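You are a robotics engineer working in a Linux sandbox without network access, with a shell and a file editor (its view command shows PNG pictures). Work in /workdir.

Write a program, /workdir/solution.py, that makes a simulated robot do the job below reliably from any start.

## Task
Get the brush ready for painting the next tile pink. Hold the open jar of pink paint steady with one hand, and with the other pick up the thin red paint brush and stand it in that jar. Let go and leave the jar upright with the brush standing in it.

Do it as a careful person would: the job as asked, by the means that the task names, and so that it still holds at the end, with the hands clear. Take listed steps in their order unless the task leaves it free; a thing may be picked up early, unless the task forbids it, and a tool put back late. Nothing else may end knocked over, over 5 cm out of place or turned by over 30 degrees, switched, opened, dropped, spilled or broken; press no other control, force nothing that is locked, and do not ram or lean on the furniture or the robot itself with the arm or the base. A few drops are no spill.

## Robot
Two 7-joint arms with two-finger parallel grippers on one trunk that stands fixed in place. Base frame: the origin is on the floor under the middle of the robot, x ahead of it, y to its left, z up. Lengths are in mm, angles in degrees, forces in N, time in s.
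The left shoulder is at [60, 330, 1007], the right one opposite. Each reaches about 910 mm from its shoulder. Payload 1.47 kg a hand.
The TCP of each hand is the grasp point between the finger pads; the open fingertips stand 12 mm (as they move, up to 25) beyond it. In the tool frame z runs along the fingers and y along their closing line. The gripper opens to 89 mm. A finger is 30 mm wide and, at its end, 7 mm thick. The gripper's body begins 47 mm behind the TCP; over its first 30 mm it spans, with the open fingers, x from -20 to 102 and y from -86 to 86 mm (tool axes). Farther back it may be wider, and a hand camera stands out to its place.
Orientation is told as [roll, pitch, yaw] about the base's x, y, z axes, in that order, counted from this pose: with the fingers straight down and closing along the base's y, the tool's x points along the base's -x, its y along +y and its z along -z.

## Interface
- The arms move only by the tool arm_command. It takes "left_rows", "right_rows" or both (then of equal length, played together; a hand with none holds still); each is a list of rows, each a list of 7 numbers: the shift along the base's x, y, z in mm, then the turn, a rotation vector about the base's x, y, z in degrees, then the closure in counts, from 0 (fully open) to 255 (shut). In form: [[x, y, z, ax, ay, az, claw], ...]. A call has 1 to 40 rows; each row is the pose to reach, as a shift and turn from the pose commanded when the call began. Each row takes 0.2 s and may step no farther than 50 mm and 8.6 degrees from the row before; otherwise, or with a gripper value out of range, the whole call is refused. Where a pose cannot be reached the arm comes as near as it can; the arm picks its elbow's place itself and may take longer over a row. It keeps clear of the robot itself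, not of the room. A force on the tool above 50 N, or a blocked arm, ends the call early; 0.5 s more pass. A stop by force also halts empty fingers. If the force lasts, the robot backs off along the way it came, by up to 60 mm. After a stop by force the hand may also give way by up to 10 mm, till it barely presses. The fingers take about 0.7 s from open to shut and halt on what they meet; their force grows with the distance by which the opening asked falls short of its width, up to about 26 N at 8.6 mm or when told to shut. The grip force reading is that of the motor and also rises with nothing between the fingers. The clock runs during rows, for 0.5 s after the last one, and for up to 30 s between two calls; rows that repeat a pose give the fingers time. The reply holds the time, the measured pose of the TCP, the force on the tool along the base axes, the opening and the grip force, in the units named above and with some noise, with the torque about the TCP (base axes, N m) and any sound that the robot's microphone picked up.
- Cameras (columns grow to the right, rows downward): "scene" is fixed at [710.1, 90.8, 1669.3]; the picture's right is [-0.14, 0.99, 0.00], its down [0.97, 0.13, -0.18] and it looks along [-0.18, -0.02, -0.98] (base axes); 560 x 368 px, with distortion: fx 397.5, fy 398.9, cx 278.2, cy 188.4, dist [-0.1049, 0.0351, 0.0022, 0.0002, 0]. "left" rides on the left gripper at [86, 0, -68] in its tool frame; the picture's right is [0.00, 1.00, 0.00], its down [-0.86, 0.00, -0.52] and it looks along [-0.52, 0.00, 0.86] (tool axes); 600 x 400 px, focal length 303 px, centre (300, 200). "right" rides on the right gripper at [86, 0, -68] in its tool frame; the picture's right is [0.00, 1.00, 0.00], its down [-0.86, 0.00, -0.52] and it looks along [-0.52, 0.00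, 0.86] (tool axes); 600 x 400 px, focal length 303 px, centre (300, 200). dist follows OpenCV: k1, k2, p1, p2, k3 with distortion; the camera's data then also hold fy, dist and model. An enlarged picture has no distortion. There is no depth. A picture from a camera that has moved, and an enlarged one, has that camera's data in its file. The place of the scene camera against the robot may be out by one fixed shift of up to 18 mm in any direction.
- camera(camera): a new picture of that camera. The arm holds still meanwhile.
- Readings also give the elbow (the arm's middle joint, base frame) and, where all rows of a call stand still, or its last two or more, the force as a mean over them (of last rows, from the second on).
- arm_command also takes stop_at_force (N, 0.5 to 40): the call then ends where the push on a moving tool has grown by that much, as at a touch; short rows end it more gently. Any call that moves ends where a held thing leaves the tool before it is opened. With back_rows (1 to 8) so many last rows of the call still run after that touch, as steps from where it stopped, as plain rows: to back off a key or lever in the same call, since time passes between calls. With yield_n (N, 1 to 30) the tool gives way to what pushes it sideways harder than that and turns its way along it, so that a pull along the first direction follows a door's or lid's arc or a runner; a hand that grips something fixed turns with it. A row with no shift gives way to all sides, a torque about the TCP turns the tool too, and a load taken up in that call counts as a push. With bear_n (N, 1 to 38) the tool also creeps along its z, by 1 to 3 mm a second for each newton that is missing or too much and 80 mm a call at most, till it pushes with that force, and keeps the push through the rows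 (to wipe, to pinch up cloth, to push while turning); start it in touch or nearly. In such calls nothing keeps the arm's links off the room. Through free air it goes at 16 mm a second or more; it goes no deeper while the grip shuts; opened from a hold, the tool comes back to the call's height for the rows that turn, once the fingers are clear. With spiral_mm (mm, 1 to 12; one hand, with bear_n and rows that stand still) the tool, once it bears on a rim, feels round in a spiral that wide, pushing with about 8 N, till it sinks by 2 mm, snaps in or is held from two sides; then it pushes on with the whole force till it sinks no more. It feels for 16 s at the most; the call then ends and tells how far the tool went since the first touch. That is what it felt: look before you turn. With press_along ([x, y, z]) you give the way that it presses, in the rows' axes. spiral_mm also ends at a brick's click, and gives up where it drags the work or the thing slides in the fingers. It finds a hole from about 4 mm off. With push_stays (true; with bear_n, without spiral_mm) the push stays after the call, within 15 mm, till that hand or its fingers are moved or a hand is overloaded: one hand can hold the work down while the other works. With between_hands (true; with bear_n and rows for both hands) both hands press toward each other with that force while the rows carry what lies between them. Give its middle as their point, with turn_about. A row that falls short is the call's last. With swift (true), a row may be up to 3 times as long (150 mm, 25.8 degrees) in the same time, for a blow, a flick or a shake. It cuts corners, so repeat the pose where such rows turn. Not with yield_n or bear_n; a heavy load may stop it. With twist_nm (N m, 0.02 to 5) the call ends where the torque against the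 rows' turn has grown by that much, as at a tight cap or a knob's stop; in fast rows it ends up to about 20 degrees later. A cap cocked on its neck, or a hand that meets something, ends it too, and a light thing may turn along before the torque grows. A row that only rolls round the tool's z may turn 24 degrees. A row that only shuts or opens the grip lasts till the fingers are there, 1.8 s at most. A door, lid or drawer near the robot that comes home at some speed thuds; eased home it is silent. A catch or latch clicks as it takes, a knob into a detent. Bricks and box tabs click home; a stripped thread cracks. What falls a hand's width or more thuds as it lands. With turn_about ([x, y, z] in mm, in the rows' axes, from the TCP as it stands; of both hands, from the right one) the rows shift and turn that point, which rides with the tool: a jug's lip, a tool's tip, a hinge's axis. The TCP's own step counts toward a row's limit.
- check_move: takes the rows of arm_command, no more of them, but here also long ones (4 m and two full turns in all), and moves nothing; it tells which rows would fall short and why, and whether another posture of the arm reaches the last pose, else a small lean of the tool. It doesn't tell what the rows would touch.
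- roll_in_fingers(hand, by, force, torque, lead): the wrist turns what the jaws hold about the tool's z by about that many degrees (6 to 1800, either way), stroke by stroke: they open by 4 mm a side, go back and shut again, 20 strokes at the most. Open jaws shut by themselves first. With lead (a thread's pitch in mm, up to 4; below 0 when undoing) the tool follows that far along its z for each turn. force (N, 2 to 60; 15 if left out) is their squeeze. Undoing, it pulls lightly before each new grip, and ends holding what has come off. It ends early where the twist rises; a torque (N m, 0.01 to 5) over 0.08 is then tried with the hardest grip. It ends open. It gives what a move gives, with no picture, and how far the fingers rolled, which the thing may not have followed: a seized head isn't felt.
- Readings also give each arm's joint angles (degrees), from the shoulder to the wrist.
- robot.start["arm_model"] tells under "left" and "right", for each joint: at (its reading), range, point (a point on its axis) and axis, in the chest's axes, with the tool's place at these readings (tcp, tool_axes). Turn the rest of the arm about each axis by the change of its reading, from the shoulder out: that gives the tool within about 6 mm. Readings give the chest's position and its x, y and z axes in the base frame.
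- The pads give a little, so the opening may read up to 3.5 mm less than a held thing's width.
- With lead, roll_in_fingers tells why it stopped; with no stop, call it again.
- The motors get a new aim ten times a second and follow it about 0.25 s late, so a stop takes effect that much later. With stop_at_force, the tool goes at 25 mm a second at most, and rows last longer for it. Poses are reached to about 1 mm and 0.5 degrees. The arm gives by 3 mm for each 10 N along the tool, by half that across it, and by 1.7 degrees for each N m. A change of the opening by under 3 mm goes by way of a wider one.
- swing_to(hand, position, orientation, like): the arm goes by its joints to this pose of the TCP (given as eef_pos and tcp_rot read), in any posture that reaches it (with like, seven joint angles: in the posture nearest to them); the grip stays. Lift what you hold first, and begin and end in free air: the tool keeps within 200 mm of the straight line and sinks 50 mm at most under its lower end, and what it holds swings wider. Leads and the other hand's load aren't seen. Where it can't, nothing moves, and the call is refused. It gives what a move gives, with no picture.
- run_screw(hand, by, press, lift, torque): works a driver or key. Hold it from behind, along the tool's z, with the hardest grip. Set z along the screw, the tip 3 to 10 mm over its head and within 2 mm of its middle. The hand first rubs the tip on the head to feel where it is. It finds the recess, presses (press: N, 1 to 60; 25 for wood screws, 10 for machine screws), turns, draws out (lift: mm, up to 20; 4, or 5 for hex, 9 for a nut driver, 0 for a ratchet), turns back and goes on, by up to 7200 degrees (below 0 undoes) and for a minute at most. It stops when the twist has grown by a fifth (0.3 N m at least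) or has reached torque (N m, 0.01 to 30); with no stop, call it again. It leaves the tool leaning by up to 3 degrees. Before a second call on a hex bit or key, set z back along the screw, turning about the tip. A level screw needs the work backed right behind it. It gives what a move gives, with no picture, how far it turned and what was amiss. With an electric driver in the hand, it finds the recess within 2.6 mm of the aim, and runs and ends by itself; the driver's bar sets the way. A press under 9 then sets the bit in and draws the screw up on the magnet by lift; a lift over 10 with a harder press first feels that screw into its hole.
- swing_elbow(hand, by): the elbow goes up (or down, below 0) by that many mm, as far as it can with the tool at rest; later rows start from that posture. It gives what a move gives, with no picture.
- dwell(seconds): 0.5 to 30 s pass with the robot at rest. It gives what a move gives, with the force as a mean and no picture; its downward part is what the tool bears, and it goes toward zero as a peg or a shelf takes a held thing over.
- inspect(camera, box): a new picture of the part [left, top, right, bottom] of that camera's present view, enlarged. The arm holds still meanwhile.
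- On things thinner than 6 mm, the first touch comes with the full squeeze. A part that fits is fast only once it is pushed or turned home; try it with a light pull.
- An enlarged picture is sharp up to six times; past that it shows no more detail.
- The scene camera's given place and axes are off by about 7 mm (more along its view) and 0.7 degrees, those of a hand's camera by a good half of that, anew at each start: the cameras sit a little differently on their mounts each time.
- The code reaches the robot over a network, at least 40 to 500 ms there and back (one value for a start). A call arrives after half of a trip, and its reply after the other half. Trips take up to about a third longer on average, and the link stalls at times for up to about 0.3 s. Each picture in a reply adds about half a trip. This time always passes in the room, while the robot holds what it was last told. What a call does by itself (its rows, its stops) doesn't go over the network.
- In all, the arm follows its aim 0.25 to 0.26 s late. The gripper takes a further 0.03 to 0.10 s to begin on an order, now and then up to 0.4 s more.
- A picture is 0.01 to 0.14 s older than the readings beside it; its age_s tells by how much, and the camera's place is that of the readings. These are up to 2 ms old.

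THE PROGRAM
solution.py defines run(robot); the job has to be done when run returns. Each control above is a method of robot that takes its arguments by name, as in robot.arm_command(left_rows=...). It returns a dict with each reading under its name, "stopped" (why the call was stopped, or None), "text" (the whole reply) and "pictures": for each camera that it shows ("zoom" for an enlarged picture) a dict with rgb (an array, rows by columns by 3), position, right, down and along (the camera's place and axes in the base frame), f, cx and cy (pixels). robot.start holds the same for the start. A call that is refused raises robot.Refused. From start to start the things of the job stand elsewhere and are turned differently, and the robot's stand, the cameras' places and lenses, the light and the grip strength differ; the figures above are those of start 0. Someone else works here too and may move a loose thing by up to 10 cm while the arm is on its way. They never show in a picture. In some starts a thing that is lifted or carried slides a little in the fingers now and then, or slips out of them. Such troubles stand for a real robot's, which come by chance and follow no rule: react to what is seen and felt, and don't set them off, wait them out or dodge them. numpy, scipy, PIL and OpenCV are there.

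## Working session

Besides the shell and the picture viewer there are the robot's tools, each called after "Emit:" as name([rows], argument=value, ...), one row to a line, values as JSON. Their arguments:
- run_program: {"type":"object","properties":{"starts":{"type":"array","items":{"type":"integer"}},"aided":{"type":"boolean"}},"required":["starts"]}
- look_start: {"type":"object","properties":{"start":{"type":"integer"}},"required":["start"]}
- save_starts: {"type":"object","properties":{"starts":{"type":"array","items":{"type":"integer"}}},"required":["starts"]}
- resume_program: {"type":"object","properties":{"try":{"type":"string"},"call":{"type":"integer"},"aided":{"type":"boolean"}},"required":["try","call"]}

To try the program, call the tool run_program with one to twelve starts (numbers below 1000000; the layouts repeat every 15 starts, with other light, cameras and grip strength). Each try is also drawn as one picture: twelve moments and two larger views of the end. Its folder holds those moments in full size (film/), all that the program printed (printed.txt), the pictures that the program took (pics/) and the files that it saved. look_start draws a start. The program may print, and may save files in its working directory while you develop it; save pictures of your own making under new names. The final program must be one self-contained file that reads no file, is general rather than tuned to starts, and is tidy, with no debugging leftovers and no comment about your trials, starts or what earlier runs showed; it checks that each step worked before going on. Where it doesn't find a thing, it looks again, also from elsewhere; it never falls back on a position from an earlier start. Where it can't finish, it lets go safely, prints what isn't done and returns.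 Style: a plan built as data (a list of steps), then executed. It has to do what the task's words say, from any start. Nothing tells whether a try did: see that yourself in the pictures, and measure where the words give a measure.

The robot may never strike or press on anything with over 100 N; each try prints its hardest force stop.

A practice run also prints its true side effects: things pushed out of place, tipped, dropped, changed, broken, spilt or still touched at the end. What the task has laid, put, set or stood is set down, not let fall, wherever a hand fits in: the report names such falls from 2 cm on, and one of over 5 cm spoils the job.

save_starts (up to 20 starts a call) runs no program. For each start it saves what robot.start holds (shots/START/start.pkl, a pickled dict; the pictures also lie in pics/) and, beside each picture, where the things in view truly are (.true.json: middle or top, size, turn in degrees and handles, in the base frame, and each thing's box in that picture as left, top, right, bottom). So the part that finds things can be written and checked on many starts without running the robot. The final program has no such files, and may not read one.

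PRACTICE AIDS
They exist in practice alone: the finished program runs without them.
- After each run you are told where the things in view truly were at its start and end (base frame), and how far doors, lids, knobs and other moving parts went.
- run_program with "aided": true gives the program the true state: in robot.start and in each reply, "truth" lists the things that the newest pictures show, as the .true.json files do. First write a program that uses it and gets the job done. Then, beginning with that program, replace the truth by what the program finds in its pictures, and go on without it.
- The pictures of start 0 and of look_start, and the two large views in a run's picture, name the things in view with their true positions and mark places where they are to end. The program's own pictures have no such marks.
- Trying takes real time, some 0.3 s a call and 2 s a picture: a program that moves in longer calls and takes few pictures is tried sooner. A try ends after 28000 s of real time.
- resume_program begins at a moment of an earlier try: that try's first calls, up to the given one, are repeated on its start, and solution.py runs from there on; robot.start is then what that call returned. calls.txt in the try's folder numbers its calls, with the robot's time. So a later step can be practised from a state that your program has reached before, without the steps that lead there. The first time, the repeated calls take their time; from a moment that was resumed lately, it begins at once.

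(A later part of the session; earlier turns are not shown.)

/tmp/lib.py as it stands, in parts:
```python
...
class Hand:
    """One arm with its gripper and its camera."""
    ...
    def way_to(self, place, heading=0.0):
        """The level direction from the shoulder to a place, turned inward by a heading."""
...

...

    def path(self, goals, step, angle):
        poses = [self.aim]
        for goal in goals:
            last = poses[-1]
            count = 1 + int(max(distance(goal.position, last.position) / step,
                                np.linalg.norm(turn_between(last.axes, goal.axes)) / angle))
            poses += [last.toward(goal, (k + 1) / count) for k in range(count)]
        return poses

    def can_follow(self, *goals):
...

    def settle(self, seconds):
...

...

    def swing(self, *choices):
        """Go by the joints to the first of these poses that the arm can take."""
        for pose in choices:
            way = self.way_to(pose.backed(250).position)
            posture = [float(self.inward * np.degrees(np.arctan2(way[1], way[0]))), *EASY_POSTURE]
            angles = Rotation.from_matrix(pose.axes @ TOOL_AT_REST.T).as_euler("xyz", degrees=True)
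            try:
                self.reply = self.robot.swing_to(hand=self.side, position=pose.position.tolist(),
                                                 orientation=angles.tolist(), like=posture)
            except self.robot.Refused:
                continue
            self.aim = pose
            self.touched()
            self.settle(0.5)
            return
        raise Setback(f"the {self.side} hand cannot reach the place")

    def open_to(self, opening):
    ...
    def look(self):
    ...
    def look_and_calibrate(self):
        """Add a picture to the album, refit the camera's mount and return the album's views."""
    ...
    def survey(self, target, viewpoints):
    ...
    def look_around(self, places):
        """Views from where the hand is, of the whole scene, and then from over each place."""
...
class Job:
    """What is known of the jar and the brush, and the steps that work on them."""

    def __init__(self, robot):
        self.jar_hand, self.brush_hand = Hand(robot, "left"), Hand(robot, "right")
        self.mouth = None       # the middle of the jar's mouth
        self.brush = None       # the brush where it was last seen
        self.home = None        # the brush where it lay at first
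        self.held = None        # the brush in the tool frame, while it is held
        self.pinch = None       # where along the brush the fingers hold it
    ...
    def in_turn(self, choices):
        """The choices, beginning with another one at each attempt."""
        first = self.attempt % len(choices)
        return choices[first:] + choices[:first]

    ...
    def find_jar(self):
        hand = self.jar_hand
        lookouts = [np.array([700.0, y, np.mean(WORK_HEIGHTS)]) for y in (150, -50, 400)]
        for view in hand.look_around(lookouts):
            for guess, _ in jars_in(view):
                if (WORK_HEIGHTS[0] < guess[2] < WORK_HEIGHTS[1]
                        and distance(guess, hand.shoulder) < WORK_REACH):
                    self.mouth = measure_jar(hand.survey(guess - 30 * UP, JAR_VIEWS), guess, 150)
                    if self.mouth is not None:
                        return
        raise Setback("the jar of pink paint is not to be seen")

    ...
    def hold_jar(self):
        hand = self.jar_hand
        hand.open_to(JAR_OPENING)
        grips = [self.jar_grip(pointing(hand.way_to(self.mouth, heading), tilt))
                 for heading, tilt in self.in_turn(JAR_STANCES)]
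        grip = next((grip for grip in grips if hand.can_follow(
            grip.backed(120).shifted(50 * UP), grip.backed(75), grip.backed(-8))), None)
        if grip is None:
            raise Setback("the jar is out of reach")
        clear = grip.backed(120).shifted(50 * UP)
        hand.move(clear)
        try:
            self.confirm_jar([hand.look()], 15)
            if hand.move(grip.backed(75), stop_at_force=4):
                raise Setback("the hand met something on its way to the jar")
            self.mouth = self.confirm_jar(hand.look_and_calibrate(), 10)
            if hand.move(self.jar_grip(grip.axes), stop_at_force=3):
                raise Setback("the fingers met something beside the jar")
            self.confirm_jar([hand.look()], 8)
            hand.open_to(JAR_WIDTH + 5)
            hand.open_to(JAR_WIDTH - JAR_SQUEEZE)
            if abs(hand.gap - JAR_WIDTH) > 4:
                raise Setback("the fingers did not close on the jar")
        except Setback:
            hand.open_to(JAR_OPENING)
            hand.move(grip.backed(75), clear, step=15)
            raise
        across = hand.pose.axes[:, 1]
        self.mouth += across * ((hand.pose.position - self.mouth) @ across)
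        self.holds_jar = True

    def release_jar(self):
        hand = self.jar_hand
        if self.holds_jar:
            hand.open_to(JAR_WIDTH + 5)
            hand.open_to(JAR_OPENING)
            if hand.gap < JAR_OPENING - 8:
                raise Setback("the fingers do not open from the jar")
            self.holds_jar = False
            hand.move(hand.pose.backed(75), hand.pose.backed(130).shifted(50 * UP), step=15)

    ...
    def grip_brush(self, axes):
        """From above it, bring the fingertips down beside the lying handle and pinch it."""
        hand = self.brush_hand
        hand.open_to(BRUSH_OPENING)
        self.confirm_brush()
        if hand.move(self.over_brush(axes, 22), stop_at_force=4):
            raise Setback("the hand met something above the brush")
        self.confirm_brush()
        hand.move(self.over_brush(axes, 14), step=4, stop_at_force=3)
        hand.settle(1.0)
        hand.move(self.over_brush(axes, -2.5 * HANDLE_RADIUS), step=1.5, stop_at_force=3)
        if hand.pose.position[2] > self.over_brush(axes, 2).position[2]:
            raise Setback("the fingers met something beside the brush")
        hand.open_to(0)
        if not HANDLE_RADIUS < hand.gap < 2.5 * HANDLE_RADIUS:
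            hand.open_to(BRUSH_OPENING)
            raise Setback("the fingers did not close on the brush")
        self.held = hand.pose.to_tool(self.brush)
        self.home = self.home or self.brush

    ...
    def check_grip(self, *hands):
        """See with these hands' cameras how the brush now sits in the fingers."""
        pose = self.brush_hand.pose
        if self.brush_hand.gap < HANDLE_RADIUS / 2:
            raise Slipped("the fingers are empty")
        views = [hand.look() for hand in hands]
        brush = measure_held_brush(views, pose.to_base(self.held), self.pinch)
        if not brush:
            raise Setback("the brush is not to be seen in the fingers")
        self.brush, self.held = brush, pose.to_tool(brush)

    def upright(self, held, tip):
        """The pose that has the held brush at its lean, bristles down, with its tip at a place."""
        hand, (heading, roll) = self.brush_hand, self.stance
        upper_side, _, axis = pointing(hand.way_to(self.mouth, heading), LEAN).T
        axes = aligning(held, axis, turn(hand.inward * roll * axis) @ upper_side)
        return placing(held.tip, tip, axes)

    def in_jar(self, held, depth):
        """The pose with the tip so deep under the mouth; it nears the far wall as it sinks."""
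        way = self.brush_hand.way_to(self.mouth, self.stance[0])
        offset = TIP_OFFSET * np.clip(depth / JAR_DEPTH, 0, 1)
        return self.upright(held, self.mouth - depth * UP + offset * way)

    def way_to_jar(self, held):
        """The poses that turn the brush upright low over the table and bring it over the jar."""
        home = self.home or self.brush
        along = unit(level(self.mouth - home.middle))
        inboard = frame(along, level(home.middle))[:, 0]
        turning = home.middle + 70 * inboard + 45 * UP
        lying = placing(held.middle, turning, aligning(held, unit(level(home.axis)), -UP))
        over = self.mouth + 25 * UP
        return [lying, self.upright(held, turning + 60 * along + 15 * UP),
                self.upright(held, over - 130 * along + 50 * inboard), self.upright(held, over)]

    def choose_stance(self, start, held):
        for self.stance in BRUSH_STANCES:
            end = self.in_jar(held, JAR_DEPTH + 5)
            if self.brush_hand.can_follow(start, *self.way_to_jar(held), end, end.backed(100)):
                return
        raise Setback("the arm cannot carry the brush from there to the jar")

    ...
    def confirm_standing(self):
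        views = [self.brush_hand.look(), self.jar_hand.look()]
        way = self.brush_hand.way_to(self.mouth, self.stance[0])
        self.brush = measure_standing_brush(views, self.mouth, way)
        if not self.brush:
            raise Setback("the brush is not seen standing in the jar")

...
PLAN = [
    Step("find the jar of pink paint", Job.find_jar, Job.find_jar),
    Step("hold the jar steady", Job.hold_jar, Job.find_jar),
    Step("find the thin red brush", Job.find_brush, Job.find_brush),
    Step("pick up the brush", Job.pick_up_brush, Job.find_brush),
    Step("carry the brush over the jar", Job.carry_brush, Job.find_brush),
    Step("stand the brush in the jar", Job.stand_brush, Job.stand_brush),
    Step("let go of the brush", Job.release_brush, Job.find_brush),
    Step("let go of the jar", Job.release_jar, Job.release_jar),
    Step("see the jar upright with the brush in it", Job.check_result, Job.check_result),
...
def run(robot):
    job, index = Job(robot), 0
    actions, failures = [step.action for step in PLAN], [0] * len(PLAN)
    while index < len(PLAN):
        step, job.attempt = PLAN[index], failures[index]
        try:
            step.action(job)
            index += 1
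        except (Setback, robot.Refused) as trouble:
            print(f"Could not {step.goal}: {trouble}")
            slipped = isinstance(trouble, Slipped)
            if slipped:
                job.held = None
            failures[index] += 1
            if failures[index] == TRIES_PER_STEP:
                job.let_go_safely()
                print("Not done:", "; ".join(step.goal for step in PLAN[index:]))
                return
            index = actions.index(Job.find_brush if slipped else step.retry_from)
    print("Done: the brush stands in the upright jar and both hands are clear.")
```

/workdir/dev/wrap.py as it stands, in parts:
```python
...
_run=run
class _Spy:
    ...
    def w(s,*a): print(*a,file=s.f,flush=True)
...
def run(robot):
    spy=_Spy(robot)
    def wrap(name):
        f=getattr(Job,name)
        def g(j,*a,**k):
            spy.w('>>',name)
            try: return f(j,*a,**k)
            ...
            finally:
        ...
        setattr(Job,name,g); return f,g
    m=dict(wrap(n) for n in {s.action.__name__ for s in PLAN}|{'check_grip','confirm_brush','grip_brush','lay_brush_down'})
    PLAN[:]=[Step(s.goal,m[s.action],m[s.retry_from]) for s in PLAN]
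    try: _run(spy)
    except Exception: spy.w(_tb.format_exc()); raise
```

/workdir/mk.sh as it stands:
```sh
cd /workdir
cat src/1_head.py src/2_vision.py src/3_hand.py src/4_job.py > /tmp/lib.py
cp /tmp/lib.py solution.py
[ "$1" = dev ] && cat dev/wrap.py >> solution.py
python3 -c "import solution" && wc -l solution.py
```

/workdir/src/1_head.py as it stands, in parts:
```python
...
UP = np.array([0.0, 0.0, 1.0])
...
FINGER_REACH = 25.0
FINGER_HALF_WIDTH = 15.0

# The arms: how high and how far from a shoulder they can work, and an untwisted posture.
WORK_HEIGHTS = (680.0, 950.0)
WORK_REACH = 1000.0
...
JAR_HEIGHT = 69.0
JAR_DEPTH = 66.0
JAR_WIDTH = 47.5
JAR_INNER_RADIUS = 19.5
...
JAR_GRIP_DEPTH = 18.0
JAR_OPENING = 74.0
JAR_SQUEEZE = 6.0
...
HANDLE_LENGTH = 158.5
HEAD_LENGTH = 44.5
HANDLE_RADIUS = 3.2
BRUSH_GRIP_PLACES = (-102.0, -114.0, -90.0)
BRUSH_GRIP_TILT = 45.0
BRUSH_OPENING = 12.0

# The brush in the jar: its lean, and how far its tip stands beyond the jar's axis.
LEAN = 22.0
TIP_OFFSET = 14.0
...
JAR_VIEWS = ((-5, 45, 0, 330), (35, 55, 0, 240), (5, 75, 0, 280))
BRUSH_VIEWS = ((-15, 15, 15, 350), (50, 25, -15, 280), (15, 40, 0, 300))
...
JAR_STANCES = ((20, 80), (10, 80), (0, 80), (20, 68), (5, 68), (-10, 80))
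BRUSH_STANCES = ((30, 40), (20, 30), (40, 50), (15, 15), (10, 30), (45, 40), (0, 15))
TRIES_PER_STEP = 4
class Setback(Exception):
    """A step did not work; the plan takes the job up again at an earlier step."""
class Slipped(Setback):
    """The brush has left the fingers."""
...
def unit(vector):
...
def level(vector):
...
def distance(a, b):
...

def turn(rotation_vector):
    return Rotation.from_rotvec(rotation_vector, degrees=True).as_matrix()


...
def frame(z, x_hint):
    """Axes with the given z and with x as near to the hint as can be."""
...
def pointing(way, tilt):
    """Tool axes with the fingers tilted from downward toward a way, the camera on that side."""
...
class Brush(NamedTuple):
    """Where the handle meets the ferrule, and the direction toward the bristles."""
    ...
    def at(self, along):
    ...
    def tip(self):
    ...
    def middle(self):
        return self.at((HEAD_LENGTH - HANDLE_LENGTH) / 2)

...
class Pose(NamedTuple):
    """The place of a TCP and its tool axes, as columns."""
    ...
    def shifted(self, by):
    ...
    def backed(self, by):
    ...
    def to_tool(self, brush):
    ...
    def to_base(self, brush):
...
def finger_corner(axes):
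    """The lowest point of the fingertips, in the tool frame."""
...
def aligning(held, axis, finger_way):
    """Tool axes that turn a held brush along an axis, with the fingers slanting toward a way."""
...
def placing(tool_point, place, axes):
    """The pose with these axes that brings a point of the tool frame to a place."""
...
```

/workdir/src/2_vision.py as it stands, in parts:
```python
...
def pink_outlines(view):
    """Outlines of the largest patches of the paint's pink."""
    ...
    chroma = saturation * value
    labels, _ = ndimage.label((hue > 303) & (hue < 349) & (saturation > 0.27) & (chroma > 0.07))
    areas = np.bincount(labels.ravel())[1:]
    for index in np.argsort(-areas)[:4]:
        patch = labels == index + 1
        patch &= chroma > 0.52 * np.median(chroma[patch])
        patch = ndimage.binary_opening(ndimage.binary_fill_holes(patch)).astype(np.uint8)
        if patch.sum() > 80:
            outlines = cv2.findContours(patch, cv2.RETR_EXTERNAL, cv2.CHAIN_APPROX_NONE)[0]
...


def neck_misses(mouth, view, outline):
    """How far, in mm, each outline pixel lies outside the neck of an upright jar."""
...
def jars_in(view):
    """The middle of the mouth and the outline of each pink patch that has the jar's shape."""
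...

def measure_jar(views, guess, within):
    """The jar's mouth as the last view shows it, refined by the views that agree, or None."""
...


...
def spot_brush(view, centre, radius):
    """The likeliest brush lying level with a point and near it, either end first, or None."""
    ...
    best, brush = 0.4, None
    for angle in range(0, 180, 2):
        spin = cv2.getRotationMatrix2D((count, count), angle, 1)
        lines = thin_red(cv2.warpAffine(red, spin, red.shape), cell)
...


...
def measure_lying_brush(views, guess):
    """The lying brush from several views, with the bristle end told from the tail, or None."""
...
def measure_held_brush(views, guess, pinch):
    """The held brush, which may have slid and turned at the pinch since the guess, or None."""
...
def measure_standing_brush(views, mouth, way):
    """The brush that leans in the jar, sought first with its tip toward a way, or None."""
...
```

```bash
cd /workdir && python3 - <<'E'
s=open('src/2_vision.py').read()
s=s.replace('''    labels, _ = ndimage.label((hue > 303) & (hue < 349) & (saturation > 0.27) & (chroma > 0.07))
''','''    coloured = (saturation > 0.27) & (chroma > 0.07)
    labels, _ = ndimage.label(coloured & (hue > 303) & (hue < 349))
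''')
s=s.replace('''        patch = labels == index + 1
''','''        patch = labels == index + 1
        alike = np.abs((hue - np.median(hue[patch]) + 180) % 360 - 180) < 14
        patch = ndimage.binary_propagation(patch, mask=coloured & alike)
''')
s=s.replace('''def measure_jar(''','''def shows_jar(view, mouth):
    return any(np.median(np.abs(neck_misses(mouth, view, outline))) < 4
               for outline in pink_outlines(view) if len(outline) > 150)


def measure_jar(''')
open('src/2_vision.py','w').write(s)
s=open('src/1_head.py').read()
s=s.replace("BRUSH_OPENING = 12.0\n","BRUSH_OPENING = 12.0\nMOST_ASKEW = 45.0\n")
s=s.replace('''def turn(rotation''','''def angle(a, b):
    return float(np.degrees(np.arccos(np.clip(unit(a) @ unit(b), -1, 1))))


def turn(rotation''')
open('src/1_head.py','w').write(s)
s=open('src/3_hand.py').read()
s=s.replace("def path(self, goals, step, angle):","def path(self, goals, step, turn_step):").replace("goal.axes)) / angle))","goal.axes)) / turn_step))")
open('src/3_hand.py','w').write(s)
s=open('src/2_vision.py').read()
s=s.replace("for angle in range(0, 180, 2):","for heading in range(0, 180, 2):").replace("(count, count), angle, 1)","(count, count), heading, 1)")
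open('src/2_vision.py','w').write(s)
E
cat > src/4_job.py <<'E'

# ---------------------------------------------------------------- the job

class Job:
    """What is known of the jar and the brush, and the steps that work on them."""

    def __init__(self, robot):
        self.jar_hand, self.brush_hand = Hand(robot, "left"), Hand(robot, "right")
        self.mouth = None       # the middle of the jar's mouth
        self.brush = None       # the brush where it was last seen
        self.home = None        # the brush where it can be laid down
        self.held = None        # the brush in the tool frame, while it is held
        self.pinch = None       # where along the brush the fingers hold it
        self.stance = BRUSH_STANCES[0]
        self.holds_jar = False
        self.brush_stands = False
        self.attempt = 0        # how often the present step has failed

    def in_turn(self, choices):
        """The choices, beginning with another one at each attempt."""
        first = self.attempt % len(choices)
        return choices[first:] + choices[:first]

    # The jar

    def find_jar(self):
        hand = self.jar_hand
        lookouts = [np.array([700.0, y, np.mean(WORK_HEIGHTS)]) for y in (150, -50, 400)]
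        for view in hand.look_around(lookouts):
            for guess, _ in jars_in(view):
                if (WORK_HEIGHTS[0] < guess[2] < WORK_HEIGHTS[1]
                        and distance(guess, hand.shoulder) < WORK_REACH):
                    self.mouth = measure_jar(hand.survey(guess - 30 * UP, JAR_VIEWS), guess, 150)
                    if self.mouth is not None:
                        return
        raise Setback("the jar of pink paint is not to be seen")

    def confirm_jar(self, views, within):
        mouth = measure_jar(views, self.mouth, within)
        if mouth is None:
            raise Setback("the jar is not seen upright where it stood")
        return mouth

    def jar_grip(self, axes):
        return Pose(self.mouth - JAR_GRIP_DEPTH * UP, axes).backed(5)

    def hold_jar(self):
        hand = self.jar_hand
        hand.open_to(JAR_OPENING)
        for heading, tilt in self.in_turn(JAR_STANCES):
            grip = self.jar_grip(pointing(hand.way_to(self.mouth, heading), tilt))
            clear, near = grip.backed(120).shifted(50 * UP), grip.backed(75)
            if hand.can_follow(clear, near, grip.backed(-8)):
                break
        else:
            raise Setback("the jar is out of reach")
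        hand.move(clear)
        self.confirm_jar([hand.look()], 15)
        try:
            hand.approach(near)
            self.mouth = self.confirm_jar(hand.look_and_calibrate(), 10)
            hand.approach(self.jar_grip(grip.axes))
            self.close_on_jar()
        except Setback:
            hand.open_to(JAR_OPENING)
            hand.move(hand.aim.backed(50), clear, step=15)
            raise

    def close_on_jar(self):
        hand = self.jar_hand
        if not shows_jar(hand.look(), self.mouth):
            raise Setback("the jar is not seen between the fingers")
        hand.open_to(JAR_WIDTH + 5)
        hand.open_to(JAR_WIDTH - JAR_SQUEEZE)
        if abs(hand.gap - JAR_WIDTH) > 4:
            raise Setback("the fingers did not close on the jar")
        across = hand.pose.axes[:, 1]
        self.mouth += across * ((hand.pose.position - self.mouth) @ across)
        self.holds_jar = True

    def release_jar(self):
        hand = self.jar_hand
        hand.open_to(JAR_WIDTH + 5)
        hand.open_to(JAR_OPENING)
        if hand.gap < JAR_OPENING - 8:
            raise Setback("the fingers do not open from the jar")
        self.holds_jar = False
        hand.move(hand.aim.backed(75), hand.aim.backed(130).shifted(50 * UP), step=15)

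    # The brush on the table

    def find_brush(self):
        hand = self.brush_hand
        self.free_brush_hand()
        if self.brush_stands:
            return
        height = self.mouth[2] - JAR_HEIGHT + HANDLE_RADIUS
        lookouts = [np.array([550.0, y, height]) for y in (-100, -300, 50)]
        for view in hand.look_around(self.in_turn(lookouts)):
            guess = spot_brush(view, lookouts[0], 450)
            if guess and distance(level(guess.middle), level(self.mouth)) > JAR_WIDTH:
                views = hand.survey(guess.middle, BRUSH_VIEWS)
                guess = spot_brush(views[-1], guess.middle, 230)
                self.brush = guess and measure_lying_brush(views, guess)
                if self.brush:
                    self.home = self.home or self.lined_up_brush()
                    return
        raise Setback("the red brush is not to be seen on the table")

    def free_brush_hand(self):
        """Empty the brush hand and take it clear of the jar and the table."""
        hand = self.brush_hand
        if self.held:
            self.lay_brush_down()
        above_jar = hand.pose.position - self.mouth
        if above_jar[2] > 0 and np.linalg.norm(level(above_jar)) < 150:
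            self.back_off_brush()
        if not self.brush_stands:
            hand.rise_to(self.mouth[2] + 90)

    def lined_up_brush(self):
        """The brush as it lies, or turned about its middle if it lies too askew to the arm."""
        way = self.brush_hand.way_to(self.brush.middle, 15)
        if angle(self.brush.axis, way) < MOST_ASKEW:
            return self.brush
        return Brush(self.brush.middle - BRUSH_MIDDLE * way, way)

    def line_up_brush(self):
        self.pinch = self.in_turn(BRUSH_TURN_PLACES)[0]
        self.brush_hand.swing(*[self.over_brush(pointing(self.brush.axis, tilt), 90)
                                for tilt in (0, 20, -20, 40)])
        self.grip_brush()
        self.find_brush()
        if self.brush_lies_askew():
            raise Setback("the brush still lies askew")

    def pick_up_brush(self):
        hand = self.brush_hand
        self.pinch = self.in_turn(BRUSH_GRIP_PLACES)[0]
        axes = pointing(self.brush.axis, BRUSH_GRIP_TILT)
        hand.swing(self.over_brush(axes, 90), self.over_brush(axes, 70))
        grip = self.over_brush(axes, -HANDLE_RADIUS)
        self.choose_stance(grip, grip.to_tool(self.brush))
        self.grip_brush()

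    def over_brush(self, axes, height):
        """The pose with the fingertips so high over the handle's axis, at the place to pinch."""
        return placing(finger_corner(axes), self.brush.at(self.pinch) + height * UP, axes)

    def confirm_brush(self):
        brush = measure_lying_brush(self.brush_hand.look_and_calibrate(), self.brush)
        if not brush or distance(brush.ferrule, self.brush.ferrule) > 15:
            raise Setback("the brush is not seen where it lay")
        self.brush = brush

    def grip_brush(self):
        """From above it, bring the fingertips down beside the lying handle, pinch it and lift."""
        hand, axes = self.brush_hand, self.brush_hand.aim.axes
        hand.open_to(BRUSH_OPENING)
        for height in (22, 14):
            self.confirm_brush()
            hand.approach(self.over_brush(axes, height))
        hand.settle(1.0)
        hand.move(self.over_brush(axes, -2.5 * HANDLE_RADIUS), step=1.5, stop_at_force=TOUCH)
        if hand.pose.position[2] > self.over_brush(axes, 2).position[2]:
            raise Setback("the fingers met something beside the brush")
        hand.open_to(0)
        if not HANDLE_RADIUS < hand.gap < 2.5 * HANDLE_RADIUS:
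            hand.open_to(BRUSH_OPENING)
            raise Setback("the fingers did not close on the brush")
        self.held = hand.pose.to_tool(self.brush)
        hand.move(hand.aim.shifted(35 * UP), step=12)
        self.check_grip(hand)

    def lay_brush_down(self):
        hand = self.brush_hand
        rest = self.lying(self.held, self.home.middle)
        hanging = hand.pose.position[2] - hand.pose.to_base(self.held).tip[2]
        hand.rise_to(self.mouth[2] + 20 + hanging)
        if hand.can_follow(rest.shifted(70 * UP), rest):
            hand.move(rest.shifted(70 * UP), step=20)
        else:
            hand.swing(rest.shifted(90 * UP))
        hand.approach(rest.shifted(15 * UP))
        hand.move(rest.shifted(-8 * UP), step=1.5, stop_at_force=TOUCH)
        hand.open_to(BRUSH_OPENING)
        self.held = None

    # The brush in the hand

    def check_grip(self, *hands):
        """See with these hands' cameras how the brush now sits in the fingers."""
        pose = self.brush_hand.pose
        if self.brush_hand.gap < HANDLE_RADIUS / 2:
            raise Slipped("the fingers are empty")
        views = [hand.look() for hand in hands]
        brush = measure_held_brush(views, pose.to_base(self.held), self.pinch)
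        if not brush:
            raise Setback("the brush is not seen in the fingers")
        self.brush, self.held = brush, pose.to_tool(brush)

    def lying(self, held, middle):
        """The pose that has the held brush level, with its middle at a place."""
        return placing(held.middle, middle, aligning(held, unit(level(self.home.axis)), -UP))

    def upright(self, held, tip):
        """The pose that has the held brush at its lean, bristles down, with its tip at a place."""
        hand, (heading, roll) = self.brush_hand, self.stance
        upper_side, _, axis = pointing(hand.way_to(self.mouth, heading), LEAN).T
        axes = aligning(held, axis, turn(hand.inward * roll * axis) @ upper_side)
        return placing(held.tip, tip, axes)

    def in_jar(self, held, depth):
        """The pose with the tip so deep under the mouth; it nears the far wall as it sinks."""
        way = self.brush_hand.way_to(self.mouth, self.stance[0])
        offset = TIP_OFFSET * np.clip(depth / JAR_DEPTH, 0, 1)
        return self.upright(held, self.mouth - depth * UP + offset * way)

    def way_to_jar(self, held):
        """The poses that turn the brush upright low over the table and bring it over the jar."""
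        along = unit(level(self.mouth - self.home.middle))
        inboard = frame(along, level(self.home.middle))[:, 0]
        turning, over = self.home.middle + 70 * inboard + 45 * UP, self.mouth + 25 * UP
        return [self.lying(held, turning), self.upright(held, turning + 60 * along + 15 * UP),
                self.upright(held, over - 130 * along + 50 * inboard), self.upright(held, over)]

    def choose_stance(self, start, held):
        for self.stance in BRUSH_STANCES:
            end = self.in_jar(held, JAR_DEPTH + 5)
            if self.brush_hand.can_follow(start, *self.way_to_jar(held), end, end.backed(100)):
                return
        raise Setback("the arm cannot carry the brush from there to the jar")

    def carry_brush(self):
        hand = self.brush_hand
        self.choose_stance(hand.aim, self.held)
        for leg in (slice(0, 2), slice(2, 3), slice(3, 4)):
            hand.move(*self.way_to_jar(self.held)[leg], step=20)
            self.check_grip(hand)

    # The brush in the jar

    def stand_brush(self):
        hand = self.brush_hand
        try:
            for depth in (-6, 25):
                hand.approach(self.in_jar(self.held, depth))
                self.check_grip(hand, self.jar_hand)
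            if distance(level(self.brush.tip), level(self.mouth)) > JAR_INNER_RADIUS:
                raise Setback("the bristles are not inside the jar")
            hand.move(self.in_jar(self.held, JAR_DEPTH + 2), step=2.5, stop_at_force=TOUCH)
            if hand.pose.to_base(self.held).tip[2] > self.mouth[2] - JAR_DEPTH + 15:
                raise Setback("the brush met something above the jar's floor")
        except Slipped:
            raise
        except Setback:
            brush = hand.pose.to_base(self.held)
            out = (self.mouth[2] + 20 - brush.tip[2]) / brush.axis[2]
            hand.move(hand.aim.shifted(out * brush.axis), step=5)
            raise

    def release_brush(self):
        self.brush_hand.open_to(BRUSH_OPENING)
        self.held = None
        self.back_off_brush()
        if not self.brush_stands:
            raise Setback("the brush is not seen standing in the jar")

    def back_off_brush(self):
        hand = self.brush_hand
        hand.open_to(2 * BRUSH_OPENING)
        hand.move(hand.aim.backed(130), step=10)
        self.look_into_jar()

    def look_into_jar(self):
        views = [self.brush_hand.look(), self.jar_hand.look()]
        way = self.brush_hand.way_to(self.mouth, self.stance[0])
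        self.brush = measure_standing_brush(views, self.mouth, way)
        self.brush_stands = bool(self.brush)

    def check_result(self):
        self.confirm_jar([self.jar_hand.look()], 15)
        self.look_into_jar()
        if not self.brush_stands:
            raise Setback("the brush is not seen standing in the jar")

    # When a step is needed

    def brush_is_outside(self):
        return not self.brush_stands

    def brush_lies_askew(self):
        return not self.brush_stands and self.lined_up_brush() is not self.brush

    def jar_is_held(self):
        return self.holds_jar


# ---------------------------------------------------------------- the plan

class Step(NamedTuple):
    goal: str
    action: Callable
    retry_from: Callable
    needed: Callable = lambda job: True


PLAN = [
    Step("find the jar of pink paint", Job.find_jar, Job.find_jar),
    Step("hold the jar steady", Job.hold_jar, Job.find_jar),
    Step("find the thin red brush", Job.find_brush, Job.find_brush),
    Step("lay the brush in line", Job.line_up_brush, Job.find_brush, Job.brush_lies_askew),
    Step("pick up the brush", Job.pick_up_brush, Job.find_brush, Job.brush_is_outside),
    Step("carry the brush over the jar", Job.carry_brush, Job.find_brush, Job.brush_is_outside),
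    Step("stand the brush in the jar", Job.stand_brush, Job.stand_brush, Job.brush_is_outside),
    Step("let go of the brush", Job.release_brush, Job.find_brush, Job.brush_is_outside),
    Step("let go of the jar", Job.release_jar, Job.release_jar, Job.jar_is_held),
    Step("see the brush stand in the upright jar", Job.check_result, Job.check_result),
]


def give_up(job, steps_left, troubles):
    """Put the brush down, let go of the jar and tell what is not done."""
    if job.holds_jar:
        for action in (job.free_brush_hand, job.release_jar):
            try:
                action()
            except troubles as trouble:
                print(f"While letting go: {trouble}")
    print("Not done:", "; ".join(step.goal for step in steps_left))


def run(robot):
    job, index, troubles = Job(robot), 0, (Setback, robot.Refused)
    actions, failures = [step.action for step in PLAN], [0] * len(PLAN)
    while index < len(PLAN):
        step, job.attempt = PLAN[index], failures[index]
        try:
            if step.needed(job):
                step.action(job)
            index += 1
        except troubles as trouble:
            print(f"Could not {step.goal}: {trouble}")
            slipped = isinstance(trouble, Slipped) and job.held
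            if slipped:
                job.held = None
            failures[index] += 1
            if failures[index] == TRIES_PER_STEP:
                give_up(job, PLAN[index:], troubles)
                return
            index = actions.index(Job.find_brush if slipped else step.retry_from)
    print("Done: the brush stands in the upright jar and both hands are clear.")
E
python3 - <<'E'
s=open('src/1_head.py').read()
s=s.replace("BRUSH_GRIP_PLACES = (-102.0, -114.0, -90.0)\n","BRUSH_MIDDLE = (HEAD_LENGTH - HANDLE_LENGTH) / 2\nBRUSH_GRIP_PLACES = (-102.0, -116.0, -88.0)\nBRUSH_TURN_PLACES = (-57.0, -35.0, -80.0, -105.0)\n")
s=s.replace("self.at((HEAD_LENGTH - HANDLE_LENGTH) / 2)","self.at(BRUSH_MIDDLE)")
s=s.replace("FINGER_HALF_WIDTH = 15.0\n","FINGER_HALF_WIDTH = 15.0\nTOUCH = 3.0     # N\n")
open('src/1_head.py','w').write(s)
s=open('src/3_hand.py').read()
s=s.replace('''    def swing(''','''    def approach(self, goal):
        if self.move(goal, stop_at_force=TOUCH):
            raise Setback(f"the {self.side} hand met something on its way")

    def rise_to(self, height):
        if self.aim.position[2] < height:
            self.move(self.aim.shifted((height - self.aim.position[2]) * UP), step=15)

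    def swing(''')
open('src/3_hand.py','w').write(s)

s=open('dev/wrap.py').read()
s=s.replace("m[s.retry_from]) for","m[s.retry_from],s.needed) for").replace("'lay_brush_down'}","'lay_brush_down','look_into_jar'}")
s=s.replace("    try: _run(spy)","    if '_inject' in globals(): _inject(spy)\n    try: _run(spy)")
open('dev/wrap.py','w').write(s)
E
cat > dev/drop.py <<'E'

def _inject(spy):
    "practice only: open the fingers once, part-way through the n-th move with the brush"
    rng=np.random.default_rng(int(spy.start['pictures']['scene']['rgb'].sum()))
    st={'n':0,'at':int(rng.choice(_AT)),'share':rng.uniform(0.15,1)}
    mv=Hand.move
    def move(h,*goals,step=30,**g):
        if h.side=='right' and h.opening==0 and h.gap>3:
            st['n']+=1
            if st['n']==st['at']:
                p=h.path(goals,step,7); k=max(1,int(round(st['share']*(len(p)-1))))
                mv(h,*p[1:k+1],step=step+1); h.open_to(9); h.open_to(0)
                print('DROP',st['at'],round(st['share'],2)); spy.w('DROP',st)
                if h.gap<2: raise Slipped('left the tool')
                return mv(h,goals[-1],step=step,**g)
        return mv(h,*goals,step=step,**g)
    Hand.move=move
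E
sh mk.sh dev; cp /tmp/lib.py dev/good1.py; cat dev/drop.py >> solution.py; echo "_AT=[2,2,3,4,4,5]" >> solution.py; python3 /tmp/t2.py | cut -c1-110
```

```text
1016 solution.py
runs/006_start20 [737.3  78.8 790.4] 0.97 [738.   77.9 788.9] 1.0 [739.4  76.7 787.6] 0.82 [-6.4  1.3  5.6 -0.
runs/006_start21 [841.9 157.3 790.4] 1.0 [842.2 156.8 789.5] 1.0 [844.2 156.3 787.7] 0.85 [ 0.3  3.6 -0.5  0.1
runs/006_start22 [832.1 175.3 788.6] 1.0 [832.8 174.9 788.1] 1.0 [833.4 174.3 787.3] 0.86 [ 0.4 -2.2  2.8  0. 
runs/006_start23 [803.2 122.3 792.3] 1.0 [803.7 121.6 791.2] 1.0 [805.7 120.7 789.1] 0.81 [-2.1  1.3 -3.3  0.3
runs/006_start24 [792.7 131.6 790.2] 1.0 [793.9 130.9 788.5] 1.0 [795.6 129.6 787.1] 0.91 [ 2.  -0.6 -0.5  0.1
runs/006_start25 [775.5 118.6 788.2] 1.0 [775.7 118.9 788.3] 0.98 [776.2 118.2 787. ] 0.9 [ 1.5 -2.1 -0.1  0.2
runs/006_start26 [787.2  51.2 792. ] 0.99 [788.   50.8 791.1] 1.0 [790.4  49.4 788.6] 0.67 [ 1.5  2.2  6.  -0.
runs/006_start27 [730.   11.  791.9] 1.0 [731.   10.3 790.9] 1.0 [732.2   9.3 789. ] 0.88 [-2.6 -2.1 -0.8  0.3
runs/006_start28 [748.2  89.  790.6] 0.95 [748.4  89.1 790.5] 1.0 [749.6  87.7 788.6] 0.88 [-0.7 -2.5  4.   0.
runs/006_start29 [761.8 173.9 791.1] 0.99 [762.4 173.5 790.5] 1.0 [765.6 171.9 786.8] 0.72 [ 3.8  0.3 -1.3  0.
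runs/006_start30 [784.5 195.8 789.2] 1.0 [785.  195.5 788.6] 1.0 [787.1 195.7 786.7] 0.85 [-2.8 -0.5 -1.3  0. 
runs/006_start31 [780.7 119.2 788.2] 1.0 [780.9 118.9 788.1] 1.0 [781.9 118.5 787.6] 0.89 [-2.9  0.8 -7.7 -0.4
```

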